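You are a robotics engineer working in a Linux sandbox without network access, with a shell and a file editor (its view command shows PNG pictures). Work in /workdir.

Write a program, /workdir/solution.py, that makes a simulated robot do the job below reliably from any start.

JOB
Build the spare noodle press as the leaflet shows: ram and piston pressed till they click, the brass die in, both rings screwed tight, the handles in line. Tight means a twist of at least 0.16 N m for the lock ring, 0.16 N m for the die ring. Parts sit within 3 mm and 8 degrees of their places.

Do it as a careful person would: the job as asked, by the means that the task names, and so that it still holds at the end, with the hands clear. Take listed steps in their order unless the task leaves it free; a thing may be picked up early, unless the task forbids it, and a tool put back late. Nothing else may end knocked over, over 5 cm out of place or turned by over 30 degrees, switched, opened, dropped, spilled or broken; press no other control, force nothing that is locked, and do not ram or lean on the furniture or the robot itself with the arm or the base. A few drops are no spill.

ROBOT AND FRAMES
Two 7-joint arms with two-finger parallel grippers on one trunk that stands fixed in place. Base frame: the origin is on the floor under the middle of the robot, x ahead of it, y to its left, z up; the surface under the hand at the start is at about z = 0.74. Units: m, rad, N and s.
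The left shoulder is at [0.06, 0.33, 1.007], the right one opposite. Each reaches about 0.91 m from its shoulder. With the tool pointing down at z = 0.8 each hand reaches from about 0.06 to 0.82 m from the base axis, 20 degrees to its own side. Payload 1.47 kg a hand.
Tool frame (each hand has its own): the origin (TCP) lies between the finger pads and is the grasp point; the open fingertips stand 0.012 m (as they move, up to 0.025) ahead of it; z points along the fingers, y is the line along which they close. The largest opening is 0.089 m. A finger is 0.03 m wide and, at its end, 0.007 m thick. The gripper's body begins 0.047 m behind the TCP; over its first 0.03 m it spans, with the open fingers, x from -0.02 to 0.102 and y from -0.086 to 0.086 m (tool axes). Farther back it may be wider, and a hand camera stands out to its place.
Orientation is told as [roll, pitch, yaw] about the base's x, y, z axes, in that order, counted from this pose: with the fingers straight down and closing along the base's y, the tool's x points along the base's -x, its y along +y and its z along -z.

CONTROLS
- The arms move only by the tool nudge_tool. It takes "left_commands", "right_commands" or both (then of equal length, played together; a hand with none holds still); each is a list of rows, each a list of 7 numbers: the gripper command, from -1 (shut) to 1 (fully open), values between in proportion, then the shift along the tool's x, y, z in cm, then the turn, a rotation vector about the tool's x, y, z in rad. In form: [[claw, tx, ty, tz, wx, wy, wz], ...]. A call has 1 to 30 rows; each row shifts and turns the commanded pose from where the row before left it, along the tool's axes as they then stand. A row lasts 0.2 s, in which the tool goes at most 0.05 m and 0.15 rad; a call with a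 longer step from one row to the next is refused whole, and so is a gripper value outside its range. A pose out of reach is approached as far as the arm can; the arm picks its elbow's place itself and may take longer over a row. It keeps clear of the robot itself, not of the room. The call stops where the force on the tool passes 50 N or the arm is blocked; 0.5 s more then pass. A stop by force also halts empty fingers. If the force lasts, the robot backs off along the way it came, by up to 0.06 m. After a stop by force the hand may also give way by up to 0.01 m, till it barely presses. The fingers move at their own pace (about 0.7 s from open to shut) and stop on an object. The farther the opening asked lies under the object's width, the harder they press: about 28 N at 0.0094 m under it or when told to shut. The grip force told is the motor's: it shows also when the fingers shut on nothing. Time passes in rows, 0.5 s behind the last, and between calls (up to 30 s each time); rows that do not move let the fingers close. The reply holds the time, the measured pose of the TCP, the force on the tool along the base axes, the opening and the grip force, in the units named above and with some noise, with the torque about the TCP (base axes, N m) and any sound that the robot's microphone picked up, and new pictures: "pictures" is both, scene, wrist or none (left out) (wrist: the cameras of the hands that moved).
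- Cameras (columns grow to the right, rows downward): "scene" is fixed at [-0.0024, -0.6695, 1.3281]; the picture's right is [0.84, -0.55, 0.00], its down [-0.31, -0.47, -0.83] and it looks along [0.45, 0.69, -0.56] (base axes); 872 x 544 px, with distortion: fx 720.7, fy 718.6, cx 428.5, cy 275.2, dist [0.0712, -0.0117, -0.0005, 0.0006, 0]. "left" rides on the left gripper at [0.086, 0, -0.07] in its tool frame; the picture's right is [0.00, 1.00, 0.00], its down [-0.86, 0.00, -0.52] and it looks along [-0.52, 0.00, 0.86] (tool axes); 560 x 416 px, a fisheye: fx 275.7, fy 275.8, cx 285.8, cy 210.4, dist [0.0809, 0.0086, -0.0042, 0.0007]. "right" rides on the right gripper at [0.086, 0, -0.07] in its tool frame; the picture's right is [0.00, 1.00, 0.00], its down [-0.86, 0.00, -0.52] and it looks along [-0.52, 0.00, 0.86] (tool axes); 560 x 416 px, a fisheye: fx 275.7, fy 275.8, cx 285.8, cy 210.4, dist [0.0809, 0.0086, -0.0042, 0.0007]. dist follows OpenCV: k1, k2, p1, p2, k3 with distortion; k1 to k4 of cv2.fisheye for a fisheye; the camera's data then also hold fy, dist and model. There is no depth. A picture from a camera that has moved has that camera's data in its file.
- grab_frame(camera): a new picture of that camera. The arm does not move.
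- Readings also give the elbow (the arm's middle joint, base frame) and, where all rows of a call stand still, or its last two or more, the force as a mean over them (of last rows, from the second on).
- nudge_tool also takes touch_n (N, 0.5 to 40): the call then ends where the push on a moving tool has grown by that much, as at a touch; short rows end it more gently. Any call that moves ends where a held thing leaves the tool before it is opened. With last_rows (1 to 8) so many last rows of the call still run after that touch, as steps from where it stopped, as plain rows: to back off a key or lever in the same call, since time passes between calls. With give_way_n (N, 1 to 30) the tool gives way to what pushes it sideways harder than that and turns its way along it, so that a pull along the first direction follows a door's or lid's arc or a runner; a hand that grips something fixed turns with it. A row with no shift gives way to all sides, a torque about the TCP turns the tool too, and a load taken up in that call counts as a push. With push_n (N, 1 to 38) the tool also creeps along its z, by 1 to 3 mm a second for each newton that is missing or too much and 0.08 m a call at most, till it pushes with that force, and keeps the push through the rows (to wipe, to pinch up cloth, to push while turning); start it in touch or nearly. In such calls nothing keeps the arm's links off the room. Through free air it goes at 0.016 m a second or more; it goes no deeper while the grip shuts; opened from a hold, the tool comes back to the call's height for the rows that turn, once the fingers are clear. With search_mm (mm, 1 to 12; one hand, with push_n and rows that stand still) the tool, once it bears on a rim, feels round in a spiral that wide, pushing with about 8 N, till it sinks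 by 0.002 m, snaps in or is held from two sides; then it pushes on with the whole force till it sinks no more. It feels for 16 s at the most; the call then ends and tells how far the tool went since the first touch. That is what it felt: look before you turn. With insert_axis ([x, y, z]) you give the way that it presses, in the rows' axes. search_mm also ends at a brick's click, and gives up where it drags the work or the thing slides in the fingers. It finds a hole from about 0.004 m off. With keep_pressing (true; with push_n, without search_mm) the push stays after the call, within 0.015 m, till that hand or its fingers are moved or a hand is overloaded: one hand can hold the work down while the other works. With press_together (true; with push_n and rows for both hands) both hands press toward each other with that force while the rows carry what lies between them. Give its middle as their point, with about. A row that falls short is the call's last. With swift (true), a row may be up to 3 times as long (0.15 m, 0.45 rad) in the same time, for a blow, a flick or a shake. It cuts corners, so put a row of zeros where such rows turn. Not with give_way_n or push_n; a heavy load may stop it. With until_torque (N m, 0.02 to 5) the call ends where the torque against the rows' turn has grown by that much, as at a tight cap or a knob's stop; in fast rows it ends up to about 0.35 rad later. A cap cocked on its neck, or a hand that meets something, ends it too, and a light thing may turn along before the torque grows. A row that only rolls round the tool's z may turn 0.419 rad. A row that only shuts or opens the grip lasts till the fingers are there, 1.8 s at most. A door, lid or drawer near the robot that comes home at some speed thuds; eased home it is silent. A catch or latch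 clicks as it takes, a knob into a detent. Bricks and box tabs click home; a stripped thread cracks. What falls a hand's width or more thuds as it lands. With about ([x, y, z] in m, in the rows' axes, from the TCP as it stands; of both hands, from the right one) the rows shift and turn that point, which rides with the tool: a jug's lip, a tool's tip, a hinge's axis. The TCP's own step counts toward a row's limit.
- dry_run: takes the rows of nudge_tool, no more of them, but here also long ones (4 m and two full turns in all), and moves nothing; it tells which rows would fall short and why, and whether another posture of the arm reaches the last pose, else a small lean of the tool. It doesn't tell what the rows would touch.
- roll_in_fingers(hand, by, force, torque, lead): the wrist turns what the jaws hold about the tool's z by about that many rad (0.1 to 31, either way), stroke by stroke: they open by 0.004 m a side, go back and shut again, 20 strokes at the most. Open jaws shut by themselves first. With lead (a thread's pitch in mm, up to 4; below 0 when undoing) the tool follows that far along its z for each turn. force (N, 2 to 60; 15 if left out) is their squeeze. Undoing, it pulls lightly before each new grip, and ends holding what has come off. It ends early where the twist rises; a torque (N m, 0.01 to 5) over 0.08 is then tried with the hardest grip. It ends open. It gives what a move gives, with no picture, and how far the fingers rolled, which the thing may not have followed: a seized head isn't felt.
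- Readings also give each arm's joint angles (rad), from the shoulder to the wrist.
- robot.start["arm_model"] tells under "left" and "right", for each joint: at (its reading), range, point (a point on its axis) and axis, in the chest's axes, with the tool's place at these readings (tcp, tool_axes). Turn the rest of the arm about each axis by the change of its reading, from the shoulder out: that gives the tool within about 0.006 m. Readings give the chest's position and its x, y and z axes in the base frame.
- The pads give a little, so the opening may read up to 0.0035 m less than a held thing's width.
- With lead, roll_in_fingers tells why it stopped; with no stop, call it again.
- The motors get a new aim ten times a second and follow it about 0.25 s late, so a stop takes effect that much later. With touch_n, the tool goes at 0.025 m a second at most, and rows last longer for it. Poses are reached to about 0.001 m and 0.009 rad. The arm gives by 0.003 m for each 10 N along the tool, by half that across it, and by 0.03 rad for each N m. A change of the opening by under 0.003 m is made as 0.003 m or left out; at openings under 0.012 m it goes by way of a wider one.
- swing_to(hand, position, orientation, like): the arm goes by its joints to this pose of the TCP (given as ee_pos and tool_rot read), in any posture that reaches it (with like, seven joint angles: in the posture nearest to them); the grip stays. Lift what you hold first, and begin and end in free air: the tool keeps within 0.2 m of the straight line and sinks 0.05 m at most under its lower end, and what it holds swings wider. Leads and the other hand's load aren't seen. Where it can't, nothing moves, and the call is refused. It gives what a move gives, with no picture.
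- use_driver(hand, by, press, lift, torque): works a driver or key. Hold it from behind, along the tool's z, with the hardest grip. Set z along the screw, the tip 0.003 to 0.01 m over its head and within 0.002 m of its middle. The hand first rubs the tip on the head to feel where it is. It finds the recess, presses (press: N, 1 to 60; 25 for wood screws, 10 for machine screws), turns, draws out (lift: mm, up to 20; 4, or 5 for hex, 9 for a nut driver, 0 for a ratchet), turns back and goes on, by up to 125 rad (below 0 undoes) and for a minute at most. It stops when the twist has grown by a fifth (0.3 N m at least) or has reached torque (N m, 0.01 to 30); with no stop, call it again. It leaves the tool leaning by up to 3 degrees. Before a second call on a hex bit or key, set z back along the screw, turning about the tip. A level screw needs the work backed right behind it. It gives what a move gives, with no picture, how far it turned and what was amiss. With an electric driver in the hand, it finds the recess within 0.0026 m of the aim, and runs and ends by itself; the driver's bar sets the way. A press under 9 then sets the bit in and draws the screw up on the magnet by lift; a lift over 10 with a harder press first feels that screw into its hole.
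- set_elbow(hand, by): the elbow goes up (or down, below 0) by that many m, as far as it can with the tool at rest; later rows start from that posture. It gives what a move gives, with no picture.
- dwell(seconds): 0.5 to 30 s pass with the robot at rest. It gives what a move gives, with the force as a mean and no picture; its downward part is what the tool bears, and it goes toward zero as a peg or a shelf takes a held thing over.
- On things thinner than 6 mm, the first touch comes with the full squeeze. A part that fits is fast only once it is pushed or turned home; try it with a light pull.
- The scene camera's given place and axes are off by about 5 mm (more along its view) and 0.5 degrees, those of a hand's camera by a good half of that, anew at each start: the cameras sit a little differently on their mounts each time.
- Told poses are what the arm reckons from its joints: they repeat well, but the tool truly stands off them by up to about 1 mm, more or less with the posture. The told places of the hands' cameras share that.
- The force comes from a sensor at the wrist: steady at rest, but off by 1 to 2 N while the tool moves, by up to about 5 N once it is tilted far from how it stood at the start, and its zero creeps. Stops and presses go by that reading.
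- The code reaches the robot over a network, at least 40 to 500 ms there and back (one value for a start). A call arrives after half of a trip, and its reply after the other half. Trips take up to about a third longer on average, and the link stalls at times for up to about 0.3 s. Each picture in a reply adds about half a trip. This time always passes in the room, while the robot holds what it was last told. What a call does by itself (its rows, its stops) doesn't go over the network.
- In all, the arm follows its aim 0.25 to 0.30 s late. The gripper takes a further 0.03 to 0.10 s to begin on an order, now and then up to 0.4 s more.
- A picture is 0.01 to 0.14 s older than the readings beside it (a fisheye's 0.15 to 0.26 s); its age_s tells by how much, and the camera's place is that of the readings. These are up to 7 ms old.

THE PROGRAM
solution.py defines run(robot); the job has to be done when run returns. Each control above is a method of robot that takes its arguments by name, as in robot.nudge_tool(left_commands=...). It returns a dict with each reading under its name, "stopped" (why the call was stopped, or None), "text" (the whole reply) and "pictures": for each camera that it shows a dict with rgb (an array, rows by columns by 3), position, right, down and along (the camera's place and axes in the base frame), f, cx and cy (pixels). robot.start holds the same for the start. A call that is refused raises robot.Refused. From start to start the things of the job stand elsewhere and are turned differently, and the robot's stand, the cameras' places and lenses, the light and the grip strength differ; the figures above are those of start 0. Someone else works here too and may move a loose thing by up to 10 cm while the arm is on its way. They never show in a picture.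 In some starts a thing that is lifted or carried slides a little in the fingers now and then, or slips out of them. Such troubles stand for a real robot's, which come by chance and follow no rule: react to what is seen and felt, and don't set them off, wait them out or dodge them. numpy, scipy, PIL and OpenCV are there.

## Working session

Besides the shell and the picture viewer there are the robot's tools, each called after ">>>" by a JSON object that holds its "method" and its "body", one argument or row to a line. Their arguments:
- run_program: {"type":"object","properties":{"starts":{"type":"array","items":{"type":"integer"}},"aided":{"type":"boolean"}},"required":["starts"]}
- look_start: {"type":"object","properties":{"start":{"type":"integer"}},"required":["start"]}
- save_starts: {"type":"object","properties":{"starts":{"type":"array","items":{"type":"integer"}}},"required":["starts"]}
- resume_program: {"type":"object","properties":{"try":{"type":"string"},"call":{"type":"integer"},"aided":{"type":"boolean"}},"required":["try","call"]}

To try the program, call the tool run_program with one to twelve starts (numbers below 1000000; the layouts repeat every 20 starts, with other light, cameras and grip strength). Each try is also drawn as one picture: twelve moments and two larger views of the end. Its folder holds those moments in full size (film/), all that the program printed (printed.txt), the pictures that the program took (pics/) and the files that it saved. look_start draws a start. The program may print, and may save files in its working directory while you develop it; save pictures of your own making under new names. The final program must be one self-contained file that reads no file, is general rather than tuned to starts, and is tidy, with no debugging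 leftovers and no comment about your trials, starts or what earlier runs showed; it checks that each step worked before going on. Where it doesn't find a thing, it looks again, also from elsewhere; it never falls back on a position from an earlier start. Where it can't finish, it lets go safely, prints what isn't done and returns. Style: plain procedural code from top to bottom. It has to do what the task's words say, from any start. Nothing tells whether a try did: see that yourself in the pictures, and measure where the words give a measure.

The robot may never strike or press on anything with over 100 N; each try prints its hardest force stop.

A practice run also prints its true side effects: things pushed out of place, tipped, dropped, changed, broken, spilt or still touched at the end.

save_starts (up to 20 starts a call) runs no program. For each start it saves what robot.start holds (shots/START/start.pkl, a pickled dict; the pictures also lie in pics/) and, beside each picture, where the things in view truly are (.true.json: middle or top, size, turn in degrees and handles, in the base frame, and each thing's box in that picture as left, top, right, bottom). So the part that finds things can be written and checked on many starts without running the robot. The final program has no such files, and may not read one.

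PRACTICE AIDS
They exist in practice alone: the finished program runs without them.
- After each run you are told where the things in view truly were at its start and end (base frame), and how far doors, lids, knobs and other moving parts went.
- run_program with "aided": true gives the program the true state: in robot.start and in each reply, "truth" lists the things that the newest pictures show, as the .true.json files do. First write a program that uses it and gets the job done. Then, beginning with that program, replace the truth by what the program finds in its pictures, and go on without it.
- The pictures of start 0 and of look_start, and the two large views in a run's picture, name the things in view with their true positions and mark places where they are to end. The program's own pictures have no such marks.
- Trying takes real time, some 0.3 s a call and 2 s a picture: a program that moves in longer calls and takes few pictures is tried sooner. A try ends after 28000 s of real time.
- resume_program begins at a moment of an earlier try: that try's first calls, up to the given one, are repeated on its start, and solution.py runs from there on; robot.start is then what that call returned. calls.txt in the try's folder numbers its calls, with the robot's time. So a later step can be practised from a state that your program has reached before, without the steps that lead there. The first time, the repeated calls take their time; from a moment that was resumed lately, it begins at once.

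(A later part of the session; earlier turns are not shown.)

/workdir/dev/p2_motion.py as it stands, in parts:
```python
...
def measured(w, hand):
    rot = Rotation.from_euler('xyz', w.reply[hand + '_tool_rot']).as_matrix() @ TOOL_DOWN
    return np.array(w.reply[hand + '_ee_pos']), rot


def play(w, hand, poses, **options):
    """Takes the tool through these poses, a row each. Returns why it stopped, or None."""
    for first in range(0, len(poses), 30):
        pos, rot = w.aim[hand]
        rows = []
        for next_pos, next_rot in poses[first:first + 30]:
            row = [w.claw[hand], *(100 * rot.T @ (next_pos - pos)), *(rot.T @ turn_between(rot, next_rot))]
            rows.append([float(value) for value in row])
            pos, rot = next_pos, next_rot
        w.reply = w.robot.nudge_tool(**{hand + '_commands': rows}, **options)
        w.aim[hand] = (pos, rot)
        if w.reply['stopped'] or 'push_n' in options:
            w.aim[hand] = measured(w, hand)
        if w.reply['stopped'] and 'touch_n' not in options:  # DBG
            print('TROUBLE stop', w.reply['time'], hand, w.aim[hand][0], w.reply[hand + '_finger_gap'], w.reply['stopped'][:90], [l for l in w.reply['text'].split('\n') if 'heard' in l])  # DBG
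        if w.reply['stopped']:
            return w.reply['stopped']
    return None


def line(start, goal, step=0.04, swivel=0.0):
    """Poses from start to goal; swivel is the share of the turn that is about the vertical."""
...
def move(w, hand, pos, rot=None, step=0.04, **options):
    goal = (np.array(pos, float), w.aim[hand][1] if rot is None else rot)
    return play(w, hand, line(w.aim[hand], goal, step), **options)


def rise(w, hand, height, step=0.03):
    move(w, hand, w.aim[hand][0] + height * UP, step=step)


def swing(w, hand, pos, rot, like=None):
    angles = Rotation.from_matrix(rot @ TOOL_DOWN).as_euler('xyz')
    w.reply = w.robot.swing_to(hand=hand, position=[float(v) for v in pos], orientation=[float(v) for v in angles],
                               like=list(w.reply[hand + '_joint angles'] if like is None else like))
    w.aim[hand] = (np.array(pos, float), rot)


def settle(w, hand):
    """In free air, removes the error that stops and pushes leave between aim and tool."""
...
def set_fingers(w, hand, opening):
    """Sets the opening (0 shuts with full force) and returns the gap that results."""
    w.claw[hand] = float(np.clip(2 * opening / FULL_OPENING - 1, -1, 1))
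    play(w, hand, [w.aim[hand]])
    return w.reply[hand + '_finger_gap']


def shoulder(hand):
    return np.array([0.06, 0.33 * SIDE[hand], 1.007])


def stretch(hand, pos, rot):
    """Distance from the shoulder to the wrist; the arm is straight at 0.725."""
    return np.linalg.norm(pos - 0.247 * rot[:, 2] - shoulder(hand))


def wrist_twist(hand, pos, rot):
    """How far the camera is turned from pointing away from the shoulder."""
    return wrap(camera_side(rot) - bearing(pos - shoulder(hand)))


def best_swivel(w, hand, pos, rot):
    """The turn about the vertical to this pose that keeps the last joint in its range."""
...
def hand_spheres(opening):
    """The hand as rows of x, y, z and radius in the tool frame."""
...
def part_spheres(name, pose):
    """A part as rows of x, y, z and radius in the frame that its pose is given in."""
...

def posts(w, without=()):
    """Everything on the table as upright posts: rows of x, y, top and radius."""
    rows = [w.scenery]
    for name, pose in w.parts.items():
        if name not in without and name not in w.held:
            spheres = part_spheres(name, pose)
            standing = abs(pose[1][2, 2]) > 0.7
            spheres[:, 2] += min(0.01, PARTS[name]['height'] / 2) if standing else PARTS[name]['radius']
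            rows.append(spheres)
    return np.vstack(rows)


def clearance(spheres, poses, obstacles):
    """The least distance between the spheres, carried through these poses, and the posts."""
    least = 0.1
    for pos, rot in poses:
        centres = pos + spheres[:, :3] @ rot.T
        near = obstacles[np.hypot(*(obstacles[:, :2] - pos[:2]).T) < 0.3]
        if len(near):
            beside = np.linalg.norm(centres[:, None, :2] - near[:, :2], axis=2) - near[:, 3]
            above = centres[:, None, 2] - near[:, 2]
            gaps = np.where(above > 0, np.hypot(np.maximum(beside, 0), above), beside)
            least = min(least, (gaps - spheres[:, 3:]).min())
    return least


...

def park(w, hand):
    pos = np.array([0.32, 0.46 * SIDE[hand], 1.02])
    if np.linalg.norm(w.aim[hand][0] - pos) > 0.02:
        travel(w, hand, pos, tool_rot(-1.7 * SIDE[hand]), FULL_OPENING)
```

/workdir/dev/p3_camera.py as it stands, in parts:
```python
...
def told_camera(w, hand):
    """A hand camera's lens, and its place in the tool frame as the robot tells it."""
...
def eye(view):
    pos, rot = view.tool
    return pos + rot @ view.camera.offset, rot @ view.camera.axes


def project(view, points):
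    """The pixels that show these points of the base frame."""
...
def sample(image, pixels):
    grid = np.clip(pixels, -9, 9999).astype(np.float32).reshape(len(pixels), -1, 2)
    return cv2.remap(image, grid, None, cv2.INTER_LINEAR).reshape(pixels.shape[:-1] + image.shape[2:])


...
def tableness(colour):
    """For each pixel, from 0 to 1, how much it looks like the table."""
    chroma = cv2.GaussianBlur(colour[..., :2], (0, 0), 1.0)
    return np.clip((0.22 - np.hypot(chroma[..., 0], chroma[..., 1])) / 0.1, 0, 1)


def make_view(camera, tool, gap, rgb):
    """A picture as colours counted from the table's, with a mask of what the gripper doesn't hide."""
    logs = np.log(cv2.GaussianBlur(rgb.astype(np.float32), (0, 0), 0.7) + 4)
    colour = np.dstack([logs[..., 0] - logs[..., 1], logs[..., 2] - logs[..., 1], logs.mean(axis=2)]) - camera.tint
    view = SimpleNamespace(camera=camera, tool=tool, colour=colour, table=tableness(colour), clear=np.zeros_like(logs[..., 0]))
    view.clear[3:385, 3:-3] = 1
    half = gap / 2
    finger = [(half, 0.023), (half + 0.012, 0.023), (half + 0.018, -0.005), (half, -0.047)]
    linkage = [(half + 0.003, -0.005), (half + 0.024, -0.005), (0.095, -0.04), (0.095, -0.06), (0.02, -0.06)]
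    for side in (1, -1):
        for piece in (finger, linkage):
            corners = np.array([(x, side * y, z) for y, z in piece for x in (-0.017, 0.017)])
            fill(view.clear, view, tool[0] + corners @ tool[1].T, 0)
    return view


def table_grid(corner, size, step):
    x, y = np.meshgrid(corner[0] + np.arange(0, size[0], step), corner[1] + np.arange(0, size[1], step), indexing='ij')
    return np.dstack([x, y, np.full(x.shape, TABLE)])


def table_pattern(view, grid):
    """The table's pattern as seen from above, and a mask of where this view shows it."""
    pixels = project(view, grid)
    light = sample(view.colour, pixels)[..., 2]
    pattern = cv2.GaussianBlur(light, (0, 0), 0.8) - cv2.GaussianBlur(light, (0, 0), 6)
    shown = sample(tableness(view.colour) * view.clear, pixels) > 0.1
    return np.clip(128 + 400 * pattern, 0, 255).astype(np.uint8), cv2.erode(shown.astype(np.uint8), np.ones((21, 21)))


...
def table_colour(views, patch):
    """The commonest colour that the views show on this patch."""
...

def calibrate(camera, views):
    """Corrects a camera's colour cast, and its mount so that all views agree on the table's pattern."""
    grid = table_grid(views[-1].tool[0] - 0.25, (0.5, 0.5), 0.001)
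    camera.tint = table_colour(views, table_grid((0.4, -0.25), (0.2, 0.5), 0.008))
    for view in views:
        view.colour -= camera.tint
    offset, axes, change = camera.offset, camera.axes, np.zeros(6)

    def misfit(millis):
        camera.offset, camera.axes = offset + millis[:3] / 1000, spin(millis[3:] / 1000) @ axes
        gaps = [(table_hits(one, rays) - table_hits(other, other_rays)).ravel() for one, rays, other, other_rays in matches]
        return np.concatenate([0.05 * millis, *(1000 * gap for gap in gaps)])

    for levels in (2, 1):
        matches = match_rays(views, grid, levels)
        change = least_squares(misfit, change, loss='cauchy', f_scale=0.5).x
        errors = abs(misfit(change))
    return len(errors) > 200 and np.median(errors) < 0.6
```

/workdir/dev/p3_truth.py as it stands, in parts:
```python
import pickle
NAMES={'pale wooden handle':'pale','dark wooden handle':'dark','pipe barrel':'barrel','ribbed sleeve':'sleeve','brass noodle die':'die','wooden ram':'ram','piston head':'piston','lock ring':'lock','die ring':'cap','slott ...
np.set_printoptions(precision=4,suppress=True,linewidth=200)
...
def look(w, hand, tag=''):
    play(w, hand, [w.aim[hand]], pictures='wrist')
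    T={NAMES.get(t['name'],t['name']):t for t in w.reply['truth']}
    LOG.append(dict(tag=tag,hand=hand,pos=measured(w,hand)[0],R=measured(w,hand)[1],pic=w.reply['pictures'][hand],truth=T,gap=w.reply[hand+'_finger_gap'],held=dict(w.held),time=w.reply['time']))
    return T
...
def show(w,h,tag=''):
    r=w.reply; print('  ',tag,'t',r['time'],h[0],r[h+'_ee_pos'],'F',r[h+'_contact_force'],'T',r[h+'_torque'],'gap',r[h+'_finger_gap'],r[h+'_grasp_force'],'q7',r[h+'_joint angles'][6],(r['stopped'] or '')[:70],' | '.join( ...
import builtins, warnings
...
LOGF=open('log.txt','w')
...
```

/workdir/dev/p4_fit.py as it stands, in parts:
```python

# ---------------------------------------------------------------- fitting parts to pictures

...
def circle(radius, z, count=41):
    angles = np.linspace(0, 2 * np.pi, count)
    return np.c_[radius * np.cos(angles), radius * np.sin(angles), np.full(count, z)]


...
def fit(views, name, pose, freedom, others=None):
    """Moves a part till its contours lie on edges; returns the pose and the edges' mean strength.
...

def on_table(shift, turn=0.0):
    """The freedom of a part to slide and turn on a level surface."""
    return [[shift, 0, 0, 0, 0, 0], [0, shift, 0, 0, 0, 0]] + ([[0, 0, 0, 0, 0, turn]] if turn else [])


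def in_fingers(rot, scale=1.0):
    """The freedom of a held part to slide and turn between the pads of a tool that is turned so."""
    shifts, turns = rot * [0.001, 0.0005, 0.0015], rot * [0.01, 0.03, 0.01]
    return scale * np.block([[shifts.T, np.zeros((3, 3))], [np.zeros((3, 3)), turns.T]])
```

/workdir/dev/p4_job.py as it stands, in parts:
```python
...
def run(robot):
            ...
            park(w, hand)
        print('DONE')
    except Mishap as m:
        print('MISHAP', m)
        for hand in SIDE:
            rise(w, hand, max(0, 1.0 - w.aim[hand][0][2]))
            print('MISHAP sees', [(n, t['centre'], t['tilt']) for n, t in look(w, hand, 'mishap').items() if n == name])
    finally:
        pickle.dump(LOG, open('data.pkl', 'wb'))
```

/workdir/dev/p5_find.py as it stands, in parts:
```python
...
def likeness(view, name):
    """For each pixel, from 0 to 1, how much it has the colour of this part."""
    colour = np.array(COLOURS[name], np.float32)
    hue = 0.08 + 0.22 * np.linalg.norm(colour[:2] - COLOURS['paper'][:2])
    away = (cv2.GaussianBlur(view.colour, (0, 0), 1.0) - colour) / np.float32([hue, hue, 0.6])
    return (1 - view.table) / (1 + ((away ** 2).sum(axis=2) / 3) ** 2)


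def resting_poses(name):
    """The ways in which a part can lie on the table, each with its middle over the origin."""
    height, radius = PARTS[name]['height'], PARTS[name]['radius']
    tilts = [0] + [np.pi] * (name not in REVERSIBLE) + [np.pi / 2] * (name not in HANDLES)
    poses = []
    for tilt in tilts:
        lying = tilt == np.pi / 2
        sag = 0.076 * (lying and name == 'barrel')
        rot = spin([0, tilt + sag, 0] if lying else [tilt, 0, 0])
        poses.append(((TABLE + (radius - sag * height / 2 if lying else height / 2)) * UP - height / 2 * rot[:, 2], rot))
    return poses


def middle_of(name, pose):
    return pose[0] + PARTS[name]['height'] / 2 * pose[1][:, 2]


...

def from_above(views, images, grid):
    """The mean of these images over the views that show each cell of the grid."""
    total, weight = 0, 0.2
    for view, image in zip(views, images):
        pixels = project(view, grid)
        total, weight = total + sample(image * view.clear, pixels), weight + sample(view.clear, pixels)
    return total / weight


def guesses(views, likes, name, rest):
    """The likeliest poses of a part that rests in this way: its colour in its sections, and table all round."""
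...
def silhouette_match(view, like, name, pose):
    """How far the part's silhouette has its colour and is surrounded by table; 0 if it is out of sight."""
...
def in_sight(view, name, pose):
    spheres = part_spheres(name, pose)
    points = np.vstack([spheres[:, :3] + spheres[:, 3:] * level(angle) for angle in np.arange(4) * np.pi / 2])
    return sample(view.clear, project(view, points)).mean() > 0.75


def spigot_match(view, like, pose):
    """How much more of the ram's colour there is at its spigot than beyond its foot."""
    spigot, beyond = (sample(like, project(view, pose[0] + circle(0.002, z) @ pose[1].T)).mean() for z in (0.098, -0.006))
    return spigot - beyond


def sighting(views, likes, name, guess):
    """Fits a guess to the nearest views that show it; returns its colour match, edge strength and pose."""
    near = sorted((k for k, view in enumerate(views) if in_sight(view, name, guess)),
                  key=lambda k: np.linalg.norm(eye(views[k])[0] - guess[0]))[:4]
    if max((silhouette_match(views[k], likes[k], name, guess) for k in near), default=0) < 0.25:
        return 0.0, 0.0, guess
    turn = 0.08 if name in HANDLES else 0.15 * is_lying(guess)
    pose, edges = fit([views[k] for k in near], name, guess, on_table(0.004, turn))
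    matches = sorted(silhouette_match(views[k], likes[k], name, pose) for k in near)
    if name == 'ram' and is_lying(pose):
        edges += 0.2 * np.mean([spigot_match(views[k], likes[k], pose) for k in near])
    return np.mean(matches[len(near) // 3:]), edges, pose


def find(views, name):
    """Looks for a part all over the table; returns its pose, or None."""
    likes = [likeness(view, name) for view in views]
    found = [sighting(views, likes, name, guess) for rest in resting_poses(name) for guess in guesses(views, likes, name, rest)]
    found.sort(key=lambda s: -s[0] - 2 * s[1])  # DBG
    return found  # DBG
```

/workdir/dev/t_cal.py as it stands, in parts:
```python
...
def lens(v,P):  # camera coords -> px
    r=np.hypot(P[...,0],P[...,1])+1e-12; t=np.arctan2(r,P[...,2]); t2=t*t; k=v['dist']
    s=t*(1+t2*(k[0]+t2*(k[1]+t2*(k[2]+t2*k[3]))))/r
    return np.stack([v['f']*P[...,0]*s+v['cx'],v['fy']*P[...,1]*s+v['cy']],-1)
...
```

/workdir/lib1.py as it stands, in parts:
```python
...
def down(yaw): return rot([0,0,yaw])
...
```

```bash
cd /workdir/dev && mkdir -p old && mv p3_truth.py p4_job.py old/ && cp p1_head.py p2_motion.py old/ && cat > p1_head.py <<'E'
"""Builds the noodle press of the leaflet with two arms.

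The hand cameras calibrate themselves on the table's pattern and survey the table.
Each part is then looked at closely, picked up, measured in the fingers, set on the
press by feel and checked. One hand pinches the handles in line while the other
screws a ring tight. After a mishap the hands let go, look again and redo the step.

A pose is a pair (position, rotation matrix) in the base frame. A part's pose has
its origin in the middle of its foot, z along its axis and x along a handle.
"""
from types import SimpleNamespace

import cv2
import numpy as np
from scipy.optimize import least_squares
from scipy.spatial.transform import Rotation

TABLE = 0.74
AREA = ((0.15, -0.62), (0.9, 1.2))  # corner and size of the searched part of the table
UP = np.array([0.0, 0.0, 1.0])
SIDE = {'left': 1, 'right': -1}
OTHER = {'left': 'right', 'right': 'left'}
TOOL_DOWN = np.diag([-1.0, 1.0, -1.0])
FULL_OPENING = 0.089

# In the leaflet's order. width: between the fingers; grip: the TCP's height over the foot.
# The foot's height over the table as the part meets the press, is let go, and is home.
PARTS = {
    'pale': dict(radius=0.034, height=0.018, width=0.066, grip=0.025, meets=0.0, stops=0.0, home=0.0),
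    'ram': dict(radius=0.014, height=0.100, width=0.028, grip=0.096, meets=0.018, stops=0.007, home=0.006),
    'piston': dict(radius=0.015, height=0.016, width=0.030, grip=0.028, meets=0.106, stops=0.105, home=0.098),
    'barrel': dict(radius=0.026, height=0.104, width=0.037, grip=0.102, meets=0.114, stops=0.018, home=0.018),
    'dark': dict(radius=0.034, height=0.018, width=0.066, grip=0.025, meets=0.122, stops=0.052, home=0.024),
    'sleeve': dict(radius=0.023, height=0.038, width=0.046, grip=0.043, meets=0.122, stops=0.042, home=0.042),
    'lock': dict(radius=0.0245, height=0.016, width=0.049, grip=0.026, meets=0.122, stops=0.086, home=0.086),
    'die': dict(radius=0.019, height=0.015, width=0.038, grip=0.028, meets=0.122, stops=0.118, home=0.116),
    'cap': dict(radius=0.024, height=0.022, width=0.048, grip=0.030, meets=0.131, stops=0.118, home=0.118),
}
TITLES = {'pale': 'pale handle', 'dark': 'dark handle', 'lock': 'lock ring', 'die': 'brass die', 'cap': 'die ring'}
HANDLES = ('pale', 'dark')
SNAP_FITS = ('ram', 'piston')
REVERSIBLE = ('dark', 'sleeve', 'lock')
FLIPPABLE = ('piston', 'die', 'cap')
TORQUES = {'lock': 0.5, 'cap': 0.26}  # the die ring's stays well under the lock ring's, which it would undo
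THREAD_TRAVEL = 0.006

# cylinders from the foot up: bottom, top, radius, bore
SHAPES = {
    'pale': [(0, 0.006, 0.033, 0), (0.006, 0.018, 0.033, 0.0142)],
    'ram': [(0, 0.092, 0.014, 0), (0.092, 0.100, 0.0055, 0)],
    'piston': [(0, 0.009, 0.0149, 0.0057), (0.009, 0.013, 0.0149, 0), (0.013, 0.016, 0.0134, 0)],
    'barrel': [(0, 0.006, 0.026, 0.0155), (0.006, 0.104, 0.0185, 0.0155)],
    'dark': [(0, 0.018, 0.033, 0.0192)],
    'sleeve': [(0, 0.038, 0.023, 0.019)],
    'lock': [(0, 0.016, 0.0245, 0.019)],
    'die': [(0, 0.006, 0.015, 0), (0.006, 0.015, 0.019, 0)],
    'cap': [(0, 0.018, 0.024, 0.0195), (0.018, 0.022, 0.024, 0.013)],
}
# distances from a handle's middle, and its half width there
HANDLE_SHAPE = ([0.0, 0.02, 0.03, 0.057, 0.085, 0.13], [0.033, 0.030, 0.026, 0.017, 0.014, 0.013])
# log(red / green), log(blue / green) and log brightness, all counted from the table's
COLOURS = {
    'pale': (0.33, -0.11, 0.39), 'ram': (0.46, -0.30, 0.2), 'piston': (0.19, 0.17, -0.59),
    'barrel': (0.18, 0.14, 0.0), 'dark': (0.53, 0.03, -0.21), 'sleeve': (0.21, 0.12, 0.54),
    'lock': (1.11, 0.19, -0.1), 'die': (0.46, -0.77, 0.0), 'cap': (-0.61, -0.72, -0.08),
    'paper': (0.22, 0.12, 0.7),
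}
ACROSS = np.arange(-30, 30.1, 0.5)  # pixels across a contour at which edges are sought
SHARP = 0.38  # the least mean edge strength of a part that is really there

# stations of the left hand, mirrored for the right: x, y, z and the bearing of the camera
SURVEY = [(0.58, 0.0, 1.04, 3.5), (0.58, 0.24, 1.04, 3.85), (0.36, 0.24, 1.04, 3.85), (0.36, 0.0, 1.04, 3.5)]
SWEEP = [(0.44, 0.1, 1.04, -0.5), (0.48, 0.04, 1.0, 1.05), (0.44, 0.1, 0.92, 1.05), (0.47, 0.04, 0.92, -0.5),
         (0.46, 0.08, 0.92, -2.1)]
ELSEWHERE = [(0.34, 0.1, 1.0, -0.3), (0.36, 0.4, 1.0, -1.6), (0.64, 0.38, 1.04, 3.6), (0.66, 0.2, 1.08, 3.3),
             (0.48, 0.12, 0.98, 3.6)]


class Mishap(Exception):
    """A step did not go as planned, and may be tried again."""


class Impasse(Exception):
    """The job can't be finished."""


def title(name):
    return 'the ' + TITLES.get(name, name)


# ---------------------------------------------------------------- geometry

def spin(vector):
    return Rotation.from_rotvec(vector).as_matrix()


def turn_between(rot_from, rot_to):
    return Rotation.from_matrix(rot_to @ rot_from.T).as_rotvec()


def align(axis, goal):
    """The least turn that brings this axis to the goal."""
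    normal = np.cross(axis, goal)
    return spin(normal / (np.linalg.norm(normal) + 1e-12) * np.arccos(np.clip(np.dot(axis, goal), -1, 1)))


def wrap(angle):
    return (angle + np.pi) % (2 * np.pi) - np.pi


def bearing(vector):
    return np.arctan2(vector[1], vector[0])


def level(angle):
    return np.array([np.cos(angle), np.sin(angle), 0.0])


def at_height(pos, z):
    return np.array([pos[0], pos[1], z])


def apart(a, b):
    return np.hypot(a[0] - b[0], a[1] - b[1])


def relative(frame, pose):
    return frame[1].T @ (pose[0] - frame[0]), frame[1].T @ pose[1]


def absolute(frame, pose):
    return frame[0] + frame[1] @ pose[0], frame[1] @ pose[1]


def middle_of(name, pose):
    return pose[0] + PARTS[name]['height'] / 2 * pose[1][:, 2]


def is_lying(pose):
    return bool(abs(pose[1][2, 2]) < 0.7)


def tool_rot(side, pitch=0.0, roll=0.0):
    """Fingers down with the camera at this bearing, then leant about the tool's y and x."""
    return spin(UP * (side + np.pi)) @ TOOL_DOWN @ spin([0, pitch, 0]) @ spin([roll, 0, 0])


def camera_side(rot):
    return bearing(rot[:, 1]) + np.pi / 2
E
python - <<'E'
s=open('p2_motion.py').read()
s=s.replace('''    angles = Rotation.from_matrix(rot @ TOOL_DOWN).as_euler('xyz')
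    w.reply = w.robot.swing_to(hand=hand, position=[float(v) for v in pos], orientation=[float(v) for v in angles],
                               like=list(w.reply[hand + '_joint angles'] if like is None else like))
    w.aim[hand] = (np.array(pos, float), rot)
''','''    """Goes by the joints to this pose; returns whether the arm found a way."""
    angles = Rotation.from_matrix(rot @ TOOL_DOWN).as_euler('xyz')
    try:
        w.reply = w.robot.swing_to(hand=hand, position=[float(v) for v in pos], orientation=[float(v) for v in angles],
                                   like=[float(v) for v in like or w.reply[hand + '_joint angles']])
    except w.robot.Refused as refusal:  # DBG
        log('TROUBLE swing refused', hand, pos, refusal)  # DBG
        return False  # DBG
    except w.robot.Refused:
        return False
    w.aim[hand] = measured(w, hand) if w.reply['stopped'] else (np.array(pos, float), rot)
    return not w.reply['stopped']
''')
s=s.replace("print('TROUBLE stop'","log('TROUBLE stop'")
a=s.index('def clearance'); b=s.index('def park')
s=s[:a]+'''def gaps_to(spheres, pose, obstacles):
    """For each sphere at this pose and each post near it, how far its centre is beside and above the post."""
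    centres = pose[0] + spheres[:, :3] @ pose[1].T
    near = obstacles[np.hypot(*(obstacles[:, :2] - pose[0][:2]).T) < 0.3]
    return np.linalg.norm(centres[:, None, :2] - near[:, :2], axis=2) - near[:, 3], centres[:, 2:] - near[:, 2]


def clearance(spheres, pose, obstacles):
    beside, above = gaps_to(spheres, pose, obstacles)
    return (np.where(above > 0, np.hypot(np.maximum(beside, 0), above), beside) - spheres[:, 3:]).min(initial=0.1)


def lift_needed(spheres, pose, obstacles):
    beside, above = gaps_to(spheres, pose, obstacles)
    overlap = (spheres[:, 3:] + 0.02) ** 2 - np.maximum(beside, 0) ** 2
    return (np.sqrt(np.maximum(overlap, 0)) - above)[overlap > 0].max(initial=0)


def travel(w, hand, pos, rot, opening=None):
    """Goes up, across and down to this pose. A load is carried no higher than the things in the way ask for."""
    start, goal = w.aim[hand], (np.array(pos, float), rot)
    spheres = hand_spheres(max(w.reply[hand + '_finger_gap'], opening or 0))
    loaded = w.load is not None and w.load.hand == hand
    if loaded:
        spheres = np.vstack([spheres, part_spheres(w.load.name, w.load.pose)])
    obstacles, swivel = posts(w), best_swivel(w, hand, *goal)
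    base = (min if loaded else max)(start[0][2], goal[0][2])
    first, last = (at_height(start[0], base), start[1]), (at_height(goal[0], base), rot)
    routes = []
    for back in (0.0, 0.08, 0.16):
        via = ((first[0] + last[0]) / 2 - [back, 0, 0], spin(swivel / 2 * UP) @ start[1])
        across = [first] + line(first, via, swivel=swivel / 2) + line(via, last, swivel=swivel / 2)
        lifts = np.array([lift_needed(spheres, pose, obstacles) for pose in across])
        lifts[[0, -1]] = np.maximum(lifts[[0, -1]], [start[0][2] - base, goal[0][2] - base])
        rows_off = abs(np.arange(len(lifts))[:, None] - np.arange(len(lifts)))
        lifts = (lifts - 0.025 * np.maximum(rows_off - 1, 0)).max(axis=1)
        across = [(place + lift * UP, turn) for (place, turn), lift in zip(across, lifts)]
        too_far = max(0, max(stretch(hand, *pose) for pose in across) - 0.715) + max(0, 0.25 - via[0][0])
        routes.append((lifts.max() + back + 50 * too_far, across))
    across = min(routes, key=lambda route: route[0])[1]
    if across[0][0][2] > start[0][2] + 0.002 and play(w, hand, line(start, across[0])):
        raise Mishap(f'the {hand} hand was stopped on its way up')
    if opening is not None:
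        w.claw[hand] = 2 * opening / FULL_OPENING - 1
    if play(w, hand, line(w.aim[hand], across[1]) + across[2:] + line(across[-1], goal)):
        raise Mishap(f'the {hand} hand was stopped on its way')
    settle(w, hand)


'''+s[b:]
a=s.index('def posts'); b=s.index('def gaps_to')
s=s[:a]+'''def posts(w, without=()):
    """Everything on the table as upright posts: rows of x, y, top and radius."""
    rows = [w.scenery]
    for name, pose in w.parts.items():
        if name not in without:
            top = PARTS[name]['radius'] if is_lying(pose) else min(0.01, PARTS[name]['height'] / 2)
            rows.append(part_spheres(name, pose) + [0, 0, top, 0])
    return np.vstack(rows)


'''+s[b:]
open('p2_motion.py','w').write(s)

s=open('p3_camera.py').read()
s=s.replace('''    view = SimpleNamespace(camera=camera, tool=tool, colour=colour, table=tableness(colour), clear=np.zeros_like(logs[..., 0]))
''','''    view = SimpleNamespace(camera=camera, tool=tool, gap=gap, rgb=rgb, colour=colour, table=tableness(colour),
                           clear=np.zeros(rgb.shape[:2], np.float32))
''')
s=s.replace('''def table_grid''','''def look(w, hand):
    play(w, hand, [w.aim[hand]], pictures='wrist')
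    record(w, hand)  # DBG
    return make_view(w.cameras[hand], measured(w, hand), w.reply[hand + '_finger_gap'], w.reply['pictures'][hand]['rgb'])


def table_grid''')
s=s.replace("tableness(view.colour) * view.clear","view.table * view.clear")
s=s.replace('''def calibrate(camera, views):
    """Corrects a camera's colour cast, and its mount so that all views agree on the table's pattern."""''','''def renewed(views):
    return [make_view(view.camera, view.tool, view.gap, view.rgb) for view in views]


def calibrate(camera, views):
    """Corrects a camera's colour cast, and its mount till the views agree on the table; tells whether they do."""''')
s=s.replace('''    camera.tint = table_colour(views, table_grid((0.4, -0.25), (0.2, 0.5), 0.008))
    for view in views:
        view.colour -= camera.tint
''','''    camera.tint = camera.tint + table_colour(renewed(views), table_grid((0.4, -0.25), (0.2, 0.5), 0.008))
    views = renewed(views)
''')
s=s.replace("    return len(errors) > 200","    log('calibrated', change, len(errors), np.median(errors), camera.tint)  # DBG\n    return len(errors) > 200")
open('p3_camera.py','w').write(s)

s=open('p5_find.py').read()
s=s.replace("[np.pi] * (name not in REVERSIBLE) +","[np.pi] * (name in FLIPPABLE) +")
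a=s.index('def middle_of'); b=s.index('def from_above'); s=s[:a]+s[b:]
a=s.index('def spigot_match')
s=s[:a]+'''def sighting(views, likes, name, guess):
    """Fits a guess to the nearest views that show it; returns a merit, 0 if the part isn't there, and the pose."""
    near = sorted((k for k, view in enumerate(views) if in_sight(view, name, guess)),
                  key=lambda k: np.linalg.norm(eye(views[k])[0] - guess[0]))[:4]
    if max((silhouette_match(views[k], likes[k], name, guess) for k in near), default=0) < 0.2:
        return 0.0, guess
    pose, edges = fit([views[k] for k in near], name, guess, on_table(name, guess, 0.004))
    colour = np.mean(sorted(silhouette_match(views[k], likes[k], name, pose) for k in near)[len(near) // 3:])
    merit = colour + 2 * edges + 0.08 * (pose[1][2, 2] > 0.7)
    return merit if colour > 0.3 and edges > SHARP else 0.0, pose


def find(views, name, rests, others):
    """Looks all over the table for a part that rests in one of these ways; returns its pose, or None."""
    likes = [likeness(view, name) for view in views]
    taken = np.vstack([np.zeros((0, 4))] + [part_spheres(other, pose) for other, pose in others.items()])
    found = [(0.0, None)]
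    for rest in rests:
        for guess in guesses(views, likes, name, rest):
            if (np.hypot(*(taken[:, :2] - middle_of(name, guess)[:2]).T) > taken[:, 3]).all():
                found.append(sighting(views, likes, name, guess))
    log('  find', name, [(round(float(m), 2), middle_of(name, p).round(3).tolist(), round(p[1][2, 2])) for m, p in sorted(found[1:], key=lambda f: -f[0])[:3]])  # DBG
    return max(found, key=lambda sighted: sighted[0])[1]
'''
open('p5_find.py','w').write(s)
s=open('p4_fit.py').read()
a=s.index('def on_table'); b=s.index('def in_fingers')
s=s[:a]+'''def on_table(name, pose, shift):
    """The freedom of a part to slide on a level surface, and to turn where that shows."""
    rows = [[shift, 0, 0, 0, 0, 0], [0, shift, 0, 0, 0, 0], [0, 0, 0, 0, 0, shift / (0.07 if name in HANDLES else 0.03)]]
    return rows if name in HANDLES or is_lying(pose) else rows[:2]


'''+s[b:]
open('p4_fit.py','w').write(s)
E
cat > p6_survey.py <<'E'

# ---------------------------------------------------------------- surveying

def tour(w, hand, stations):
    park(w, OTHER[hand])
    views = []
    for x, y, z, side in stations:
        travel(w, hand, [x, y * SIDE[hand], z], tool_rot(side * SIDE[hand]), FULL_OPENING)
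        views.append(look(w, hand))
    return views


def calibrate_cameras(w):
    """Returns the survey's views, which are among those that the calibration takes."""
    survey_views = []
    for hand in SIDE:
        rise(w, hand, max(0.001, 1.04 - w.aim[hand][0][2]))
    for hand in SIDE:
        views = tour(w, hand, SURVEY + SWEEP)
        if not calibrate(w.cameras[hand], views) and not calibrate(w.cameras[hand], views + tour(w, hand, SWEEP[::-1])):
            raise Impasse(f'the {hand} camera does not see enough of the table')
        survey_views += renewed(views[:len(SURVEY) + 1])
    return survey_views


def top_handle(w):
    return 'dark' if 'dark' in w.built else 'pale'


def place_press(w, centre, turn):
    for name, height in w.built.items():
        w.parts[name] = (at_height(centre, TABLE + height), turn)


def locate_parts(w, views):
    """Finds the press and the loose parts afresh, the larger ones first."""
    w.parts = {}
    if w.built:
        handle = top_handle(w)
        pose = find(views, handle, [((TABLE + w.built[handle]) * UP, np.eye(3))], {})
        if pose is not None:
            place_press(w, *pose)
    for name in sorted(PARTS, key=lambda name: -PARTS[name]['radius']):
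        pose = None if name in w.built else find(views, name, resting_poses(name), w.parts)
        if pose is not None:
            w.parts[name] = pose


def map_scenery(w, views):
    """Marks the bare table, and puts posts on all else: low ones, or a slope where a leaflet leans back."""
    grid = table_grid(*AREA, 0.01)
    bare = from_above(views, [view.table for view in views], grid) > 0.3
    for name, pose in w.parts.items():
        for x, y, z, radius in part_spheres(name, pose):
            bare |= np.hypot(grid[..., 0] - x, grid[..., 1] - y) < radius + 0.008 + 0.2 * (z - TABLE)
    paper = cv2.blur(from_above(views, [likeness(view, 'paper') for view in views], grid), (7, 7)) > 0.3
    rows = np.arange(len(grid))[:, None]
    last_bare = np.maximum.accumulate(np.where(bare, rows, -1), axis=0)
    leaflet = ~bare & (last_bare >= 0) & np.take_along_axis(paper, np.minimum(last_bare + 4, len(grid) - 1), axis=0)
    tops = TABLE + np.where(leaflet, np.minimum(0.0175 * (rows - last_bare), 0.265), 0.028)
    border = ~bare & (cv2.dilate(np.uint8(bare), np.ones((5, 5))) > 0)
    sparse = ~bare & (rows % 2 == 0) & (np.arange(grid.shape[1]) % 2 == 0)
    chosen = border | (sparse & leaflet)
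    w.scenery = np.c_[grid[chosen][:, :2], tops[chosen], np.where(border, 0.004, 0.012)[chosen]]
    w.room = 0.01 * cv2.distanceTransform(np.uint8(bare), cv2.DIST_L2, 5) - 0.005
    draw_map(w, grid, bare, tops)  # DBG


def survey(w, needed, views=None):
    """Looks over the table with both hands, and again from elsewhere while a needed part isn't found."""
    for stations in (SURVEY, SURVEY + ELSEWHERE, ELSEWHERE):
        views = views or tour(w, 'right', stations) + tour(w, 'left', stations)
        locate_parts(w, views)
        if stations is not ELSEWHERE:
            map_scenery(w, views)
        missing = [name for name in needed if name not in w.parts]
        if not missing:
            return
        log('TROUBLE missing', missing)  # DBG
        views = None
    raise Impasse(title(missing[0]) + ' is nowhere to be seen')


def track(w, view, name, guess, shift=0.004):
    """The pose of a part that should be about at the guess; a mishap if it is not there."""
    others = dict(w.parts)
    if w.load is not None:
        others[w.load.name] = absolute(measured(w, w.load.hand), w.load.pose)
    pose, edges = fit([view], name, guess, on_table(name, guess, shift), others)
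    log('  track', name, 'edges %.2f' % edges, 'moved', 1000 * (pose[0] - guess[0]), 'err', error(w, name, pose))  # DBG
    if edges < SHARP:
        raise Mishap(title(name) + ' is not where it was')
    return pose


def track_press(w, view):
    """Measures the press by its topmost part; returns that part's name."""
    top = max(w.built, key=lambda name: w.built[name] + PARTS[name]['height'])
    place_press(w, *track(w, view, top, w.parts[top], 0.003))
    return top
E
cat > p7_pick.py <<'E'

# ---------------------------------------------------------------- picking up and putting down

def pose_merit(hand, pos, rot, spheres, obstacles):
    """Rates a hand pose by its room, the arm's stretch, the tool's lean and the wrist's twist."""
    reach = max(stretch(hand, pos, rot), stretch(hand, pos + 0.12 * UP, rot))
    lean = np.arccos(np.clip(-rot[2, 2], -1, 1))
    room = clearance(spheres, (pos, rot), obstacles)
    return (min(room, 0.025) + 4 * min(room - 0.004, 0) - 0.02 * reach - 0.1 * max(0, reach - 0.66)
            - 5 * max(0, reach - 0.705) - 0.03 * lean - 0.01 * max(0, abs(wrist_twist(hand, pos, rot)) - 2.0))


def grasp_point(name, pose, rot):
    """Where the TCP goes to take this part from the table with the tool turned so."""
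    if is_lying(pose):
        pads = pose[0] + min(0.028, PARTS[name]['height'] / 2 - 0.008 * (name == 'sleeve')) * pose[1][:, 2]
        height = pads[2] + 0.014 + 0.02 * abs(rot[2, 1]) + 0.01 * abs(rot[2, 0])
        return pads + (height - pads[2]) / rot[2, 2] * rot[:, 2]
    pads = at_height(pose[0], TABLE + PARTS[name]['grip'] - 0.018)
    return pads - 0.018 * rot[:, 2] + 0.012 * abs(rot[2, 0]) * UP


def plan_grasp(w, name):
    """Chooses the hand, the tool's turn and the opening for a part, unlike those that met something."""
    pose = w.parts[name]
    leans = [(0, 0), (0.2, 0), (-0.2, 0), (0.35, 0), (-0.35, 0)]
    if name in HANDLES:
        sides = bearing(pose[1][:, 0]) + np.array([0, np.pi])
    elif is_lying(pose):
        sides = [bearing(-pose[1][:, 2])]
        leans += [(pitch, roll) for pitch in (0, 0.2, -0.2, 0.35, -0.35, -0.55) for roll in (0.2, -0.2, 0.35, -0.35, 0.5, -0.5)]
    else:
        sides = np.radians(np.arange(0, 360, 15))
    obstacles, options = posts(w, without=[name]), []
    for spare in (0.022, 0.011):
        opening = min(FULL_OPENING, PARTS[name]['width'] + spare)
        for rot in (tool_rot(side, *lean) for side in sides for lean in leans):
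            pos = grasp_point(name, pose, rot)
            tried = sum(apart(pos, place) < 0.02 and abs(rot[:, 1] @ turn[:, 1]) > 0.9 and abs(opening - width) < 0.003
                        for place, turn, width in w.blocked)
            options += [(pose_merit(hand, pos, rot, hand_spheres(opening), obstacles) + spare - 0.1 * tried, hand, rot, opening)
                        for hand in SIDE]
    merit, hand, rot, opening = max(options, key=lambda option: option[0])  # DBG
    log('plan', name, hand, 'merit %.3f room %.3f stretch %.3f twist %.2f lean %.2f open %.3f' % (merit, clearance(hand_spheres(opening), (grasp_point(name, pose, rot), rot), obstacles), stretch(hand, grasp_point(name, pose, rot), rot), wrist_twist(hand, pose[0], rot), np.arccos(np.clip(-rot[2, 2], -1, 1)), opening))  # DBG
    return max(options, key=lambda option: option[0])[1:]


def end_for_end(name, pose):
    """The other way in which a lying part might point."""
    middle = pose[0] + (0.046 if name == 'ram' else PARTS[name]['height'] / 2) * pose[1][:, 2]
    turn = spin(np.pi * UP)
    return middle + turn @ (pose[0] - middle), turn @ pose[1]


def tell_ends_apart(w, name):
    """Looks at a lying part from the side, where its two ends differ most."""
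    pose = w.parts[name]
    middle, stations = middle_of(name, pose), []
    for hand in SIDE:
        for side in bearing(pose[1][:, 2]) + np.array([0.5, -0.5]) * np.pi:
            for pitch in (0.0, 0.3, -0.3):
                rot = tool_rot(side, pitch)
                pos = middle + 0.12 * UP + (0.06 * np.cos(side - bearing(shoulder(hand) - middle)) + 0.02) * level(side)
                stations.append((pose_merit(hand, pos, rot, hand_spheres(FULL_OPENING), posts(w)), hand, pos, rot))
    _, hand, pos, rot = max(stations, key=lambda station: station[0])
    park(w, OTHER[hand])
    travel(w, hand, pos, rot, FULL_OPENING)
    view = look(w, hand)
    like, ways = likeness(view, name), []
    for guess in (pose, end_for_end(name, pose)):
        seen, edges = fit([view], name, guess, on_table(name, guess, 0.004))
        tip = seen[0] + circle(0.002, PARTS[name]['height'] - 0.003) @ seen[1].T
        ways.append((edges + 0.2 * (name == 'ram') * sample(like, project(view, tip)).mean(), seen))
    log('  ends', [round(float(m), 2) for m, _ in ways])  # DBG
    w.parts[name] = track(w, view, name, max(ways, key=lambda way: way[0])[1])


def shut_on(w, hand, name, pose):
    """Grips a part and returns where the pads have brought it: midway between them, and square to them."""
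    if abs(set_fingers(w, hand, 0) - PARTS[name]['width']) > 0.004:
        raise Mishap('the fingers missed ' + title(name))
    local = relative(measured(w, hand), pose)
    axis = local[1][:, 0 if name in HANDLES else 2]
    turn = align(axis, axis * [1, 0, 1] / np.hypot(axis[0], axis[2])) @ local[1]
    return absolute(measured(w, hand), (local[0] * [1, 0, 1], turn))


def take_load(w, hand, name, view, pose):
    """Notes a part's pose in the fingers, and how a free fit sees it there, to tell a slide from later."""
    looks = fit([view], name, pose, in_fingers(view.tool[1]))[0]
    w.parts.pop(name, None)
    w.load = SimpleNamespace(name=name, hand=hand, pose=relative(view.tool, pose), looks=relative(view.tool, looks))


def check_load(w, view):
    """Makes sure that the part is still held, and follows it if it slid in the fingers."""
    load = w.load
    seen, edges = fit([view], load.name, absolute(view.tool, load.looks), in_fingers(view.tool[1], 1.5))
    seen = relative(view.tool, seen)
    shift, turn = seen[0] - load.looks[0], turn_between(load.looks[1], seen[1])
    log('  load', load.name, 'edges %.2f' % edges, 1000 * shift, turn, 'err', error(w, load.name, absolute(view.tool, load.pose)))  # DBG
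    if edges < SHARP - 0.04 or abs(view.gap - PARTS[load.name]['width']) > 0.005:
        raise Mishap(title(load.name) + ' is no longer well held')
    if np.linalg.norm(shift) > 0.0014 or np.linalg.norm(turn) > 0.04:
        load.pose, load.looks = (load.pose[0] + shift, spin(turn) @ load.pose[1]), seen
        log('  SLID', load.name, 'err', error(w, load.name, absolute(view.tool, load.pose)))  # DBG


def pick_up(w, name):
    if is_lying(w.parts[name]) and name not in REVERSIBLE:
        tell_ends_apart(w, name)
    hand, rot, opening = plan_grasp(w, name)
    park(w, OTHER[hand])
    travel(w, hand, grasp_point(name, w.parts[name], rot) + 0.09 * UP, rot, opening)
    pose = track(w, look(w, hand), name, w.parts[name])
    if name in HANDLES or is_lying(pose):
        rot = spin(turn_between(w.parts[name][1], pose[1])[2] * UP) @ rot
    w.parts[name], pos = pose, grasp_point(name, pose, rot)
    move(w, hand, pos + 0.05 * UP, rot)
    if move(w, hand, pos, step=0.005, touch_n=6):
        w.blocked.append((pos, rot, opening))
        raise Mishap('the fingers met something near ' + title(name))
    pose = shut_on(w, hand, name, track(w, look(w, hand), name, pose, 0.002))
    view = look(w, hand)
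    resting = (at_height(pose[0], w.parts[name][0][2]), align(pose[1][:, 2], w.parts[name][1][:, 2]) @ pose[1])
    take_load(w, hand, name, view, track(w, view, name, pose if is_lying(pose) else resting, 0.0015))
    show(w, hand, 'gripped')  # DBG
    if move(w, hand, w.aim[hand][0] + 0.045 * UP, step=0.015):
        raise Mishap(title(name) + ' was lost as it was lifted')


def holding_pose(w, foot, side, axis=UP):
    """The tool pose, with the camera at this bearing, that holds the load with this foot and axis."""
    offset, turn = w.load.pose
    rot = align(tool_rot(side) @ turn[:, 2], axis) @ tool_rot(side)
    return foot - rot @ offset, rot


def let_go(w, hand):
    set_fingers(w, hand, min(FULL_OPENING, w.reply[hand + '_finger_gap'] + 0.02))
    if w.load is not None and w.load.hand == hand:
        w.load = None


def put_down(w, place, side):
    """Sets the load on the table with its middle over this place, in the way that it is held."""
    name, hand = w.load.name, w.load.hand
    axis = tool_rot(side) @ w.load.pose[1][:, 2]
    lying = abs(axis[2]) < 0.7
    axis = level(bearing(axis)) if lying else np.sign(axis[2]) * UP
    middle = at_height(place, TABLE + (PARTS[name]['radius'] if lying else PARTS[name]['height'] / 2))
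    pos, rot = holding_pose(w, middle - PARTS[name]['height'] / 2 * axis, side, axis)
    travel(w, hand, pos + 0.04 * UP, rot)
    move(w, hand, pos - 0.008 * UP, step=0.004, touch_n=3)
    show(w, hand, 'set down')  # DBG
    w.parts[name] = absolute((pos, rot), w.load.pose)
    let_go(w, hand)
    rise(w, hand, 0.09)


def room_at(w, points):
    """How far these points lie within the bare table."""
    return sample(w.room, ((points[..., :2] - AREA[0]) / 0.01)[..., ::-1])


def put_aside(w):
    """Sets the load down on the nearest roomy spot."""
    hand = w.load.hand
    pos, rot = w.aim[hand]
    spheres = np.vstack([hand_spheres(FULL_OPENING), part_spheres(w.load.name, w.load.pose)])
    obstacles, height = posts(w), TABLE + w.load.pose[0][2]
    spots = table_grid((0.3, -0.36), (0.34, 0.73), 0.03).reshape(-1, 3)
    spots = spots[room_at(w, spots) > 0.04]
    rot = tool_rot(camera_side(rot))
    best = max(spots, key=lambda spot: pose_merit(hand, at_height(spot, height), rot, spheres, obstacles) - 0.02 * apart(spot, pos))
    put_down(w, best, camera_side(rot))


# ---------------------------------------------------------------- turning a part over

def reach_across(w, hand, pos, rolled=False):
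    """Swings the tool level, pointing at the other hand, with its camera below it or, rolled, behind it."""
    s = SIDE[hand]
    rot = np.array([[0, s, 0], [0, 0, -s], [-1, 0, 0]], float)
    travel(w, hand, [0.42, 0.2 * s, 1.02], tool_rot(-1.57 * s))
    if not swing(w, hand, pos, rot, like=[0.1, 0.27, 0.13, 2.36, 1.76, 1.43, 0.5]):
        raise Mishap(f'the {hand} arm could not reach across')


def point_down(w, hand):
    """Brings a tool that is level back to pointing down."""
    if w.aim[hand][1][2, 2] > -0.5:
        s = SIDE[hand]
        move(w, hand, w.aim[hand][0] + [0, 0.1 * s, 0], step=0.025)
        if not swing(w, hand, [0.36, 0.3 * s, 1.02], tool_rot(-1.57 * s), like=[0, 0, 0, 2, 0, 1.2, -1.5]):
            move(w, hand, [0.36, 0.3 * s, 1.04], tool_rot(-1.57 * s))


def hand_over(w):
    """Turns a part that was lying upright and lets the other hand take it from above."""
    name, giver = w.load.name, w.load.hand
    taker, foot = OTHER[giver], np.array([0.42, 0.0, 0.97])
    reach_across(w, giver, foot + [0, 0.02 * SIDE[giver], 0.03])
    rot = align(w.aim[giver][1] @ w.load.pose[1][:, 2], UP) @ w.aim[giver][1]
    if move(w, giver, foot - rot @ w.load.pose[0], rot):
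        raise Mishap(title(name) + ' was lost as it was turned')
    log('  presented', w.reply[giver + '_joint angles'])  # DBG
    grip = (PARTS[name]['grip'] + 0.006 * (name == 'ram')) * UP
    travel(w, taker, foot + grip + 0.06 * UP, tool_rot(np.pi), PARTS[name]['width'] + 0.024)
    view = look(w, taker)
    pose = absolute(measured(w, giver), w.load.pose)
    pose, edges = fit([view], name, pose, in_fingers(w.aim[giver][1], 1.5))
    log('  offered edges %.2f' % edges, 1000 * (pose[0] - foot), 'err', error(w, name, pose))  # DBG
    if edges < SHARP - 0.06 or move(w, taker, pose[0] + grip @ pose[1].T, step=0.005, touch_n=6):
        raise Mishap(title(name) + ' could not be handed over')
    pose = relative(measured(w, taker), shut_on(w, taker, name, pose))
    show(w, taker, 'taken')  # DBG
    let_go(w, giver)
    w.load = SimpleNamespace(name=name, hand=taker, pose=pose, looks=pose)
    point_down(w, giver)
    view = look(w, taker)
    pose, edges = fit([view], name, absolute(view.tool, pose), in_fingers(view.tool[1], 1.5))
    log('  taken edges %.2f' % edges, relative(view.tool, pose), 'err', error(w, name, pose))  # DBG
    take_load(w, taker, name, view, pose)
    park(w, giver)
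E
cat > p8_build.py <<'E'

# ---------------------------------------------------------------- the place to build

def holder_pose(centre, end):
    return at_height(centre + 0.112 * level(end), TABLE + 0.032), tool_rot(end, pitch=-0.44)


def plan_holder(centre, direction, obstacles):
    """The best hand and end to hold the handles by: merit, hand, bearing of that end."""
    options = []
    for hand in SIDE:
        for end in (direction, direction + np.pi):
            pos, rot = holder_pose(centre, end)
            room = min(clearance(hand_spheres(0.07), (pos - back * rot[:, 2], rot), obstacles) for back in (0, 0.08))
            own_side = np.cos(end - bearing(shoulder(hand) - centre))
            options.append((min(room, 0.015) - 0.05 * max(0, 0.6 - own_side) + 0.002 * own_side, hand, end))
    return max(options)


def site_faults(w, centre, direction):
    """By how much a site lacks room to hold the press, to screw on it, and to take the other parts, or lacks reach."""
    body = part_spheres('pale', (centre, spin(direction * UP)))
    above = np.array([[0, 0, 0.15, 0.11], [0, 0, 0.22, 0.11]])
    lacks = [0.012 - plan_holder(centre, direction, w.scenery)[0],
             0.01 - clearance(above, (centre, np.eye(3)), w.scenery),
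             max(apart(centre, shoulder(hand)) for hand in SIDE) - 0.59,
             0.004 - (room_at(w, body[3:-3]) - body[3:-3, 3]).min()]
    for name, pose in w.parts.items():
        if name != 'pale':
            around = part_spheres(name, pose)
            if name == 'dark' or is_lying(pose):
                across = np.cross(UP, pose[1][:, 0 if name == 'dark' else 2]) * (PARTS[name]['width'] / 2 + 0.014)
                fingers = grasp_point(name, pose, TOOL_DOWN) + [across, -across]
                around = np.vstack([around, np.c_[fingers, [0.012, 0.012]]])
                lacks.append(0.085 - min(apart(centre, finger) for finger in fingers))
            gaps = np.linalg.norm(around[:, None, :2] - body[:, :2], axis=2) - around[:, 3:] - body[:, 3]
            lacks += [2 * (0.012 - gaps.min()), 0.085 - apart(centre, pose[0])]
    return np.maximum(lacks, 0).sum()


def choose_site(w):
    """Moves the pale handle to where both arms can work on it, unless it lies well already."""
    pose = w.parts['pale']
    present = site_faults(w, pose[0], bearing(pose[1][:, 0]))
    log('site faults %.4f' % present)  # DBG
    if present > 0.002:
        obstacles, options = posts(w, without=['pale']), []
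        for centre in table_grid((0.32, -0.16), (0.25, 0.33), 0.02).reshape(-1, 3):
            for direction in np.radians(np.arange(0, 180, 15)):
                body = part_spheres('pale', (centre, spin(direction * UP)))
                if (room_at(w, body) - body[:, 3]).min() > 0.004 and clearance(body, (np.zeros(3), np.eye(3)), posts(w, ['pale'])) > -1:
                    room = min(clearance(hand_spheres(0.086), (centre + 0.025 * UP, tool_rot(direction)), obstacles),
                               clearance(body - [*centre, 0], (centre, np.eye(3)), obstacles))
                    if room > 0.006:
                        cost = site_faults(w, centre, direction) + 0.01 * apart(centre, (0.45, 0)) - 0.1 * min(room, 0.03)
                        options.append((cost, centre, direction))
        cost, centre, direction = min(options, key=lambda option: option[0], default=(present, None, None))
        log('new site', len(options), cost, centre, direction)  # DBG
        if cost < present - 0.002:
            pick_up(w, 'pale')
            hand = w.load.hand
            put_down(w, centre, min((direction, direction + np.pi), key=lambda side: abs(wrist_twist(hand, centre, tool_rot(side)))))
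            w.parts['pale'] = track(w, look(w, hand), 'pale', w.parts['pale'])
    w.built['pale'] = 0.0


# ---------------------------------------------------------------- putting parts on

def foot_height(w):
    return absolute(measured(w, w.load.hand), w.load.pose)[0][2] - TABLE


def lower(w, goal):
    """Lowers the load by feel till its foot is at the goal or it goes no deeper; returns the foot's height."""
    hand = w.load.hand
    for _ in range(5):
        before = foot_height(w)
        stopped = move(w, hand, w.aim[hand][0] + (goal - before) * UP, step=0.004, touch_n=3)
        show(w, hand, 'lower %s foot %.4f' % (w.load.name, foot_height(w)))  # DBG
        if w.reply[hand + '_finger_gap'] < PARTS[w.load.name]['width'] - 0.006:
            raise Mishap(title(w.load.name) + ' left the fingers')
        if not stopped or before - foot_height(w) < 0.0015:
            break
    return foot_height(w)


def press_home(w):
    """Pushes the load down; tells whether it clicked."""
    hand = w.load.hand
    for force in (20, 24, 28):
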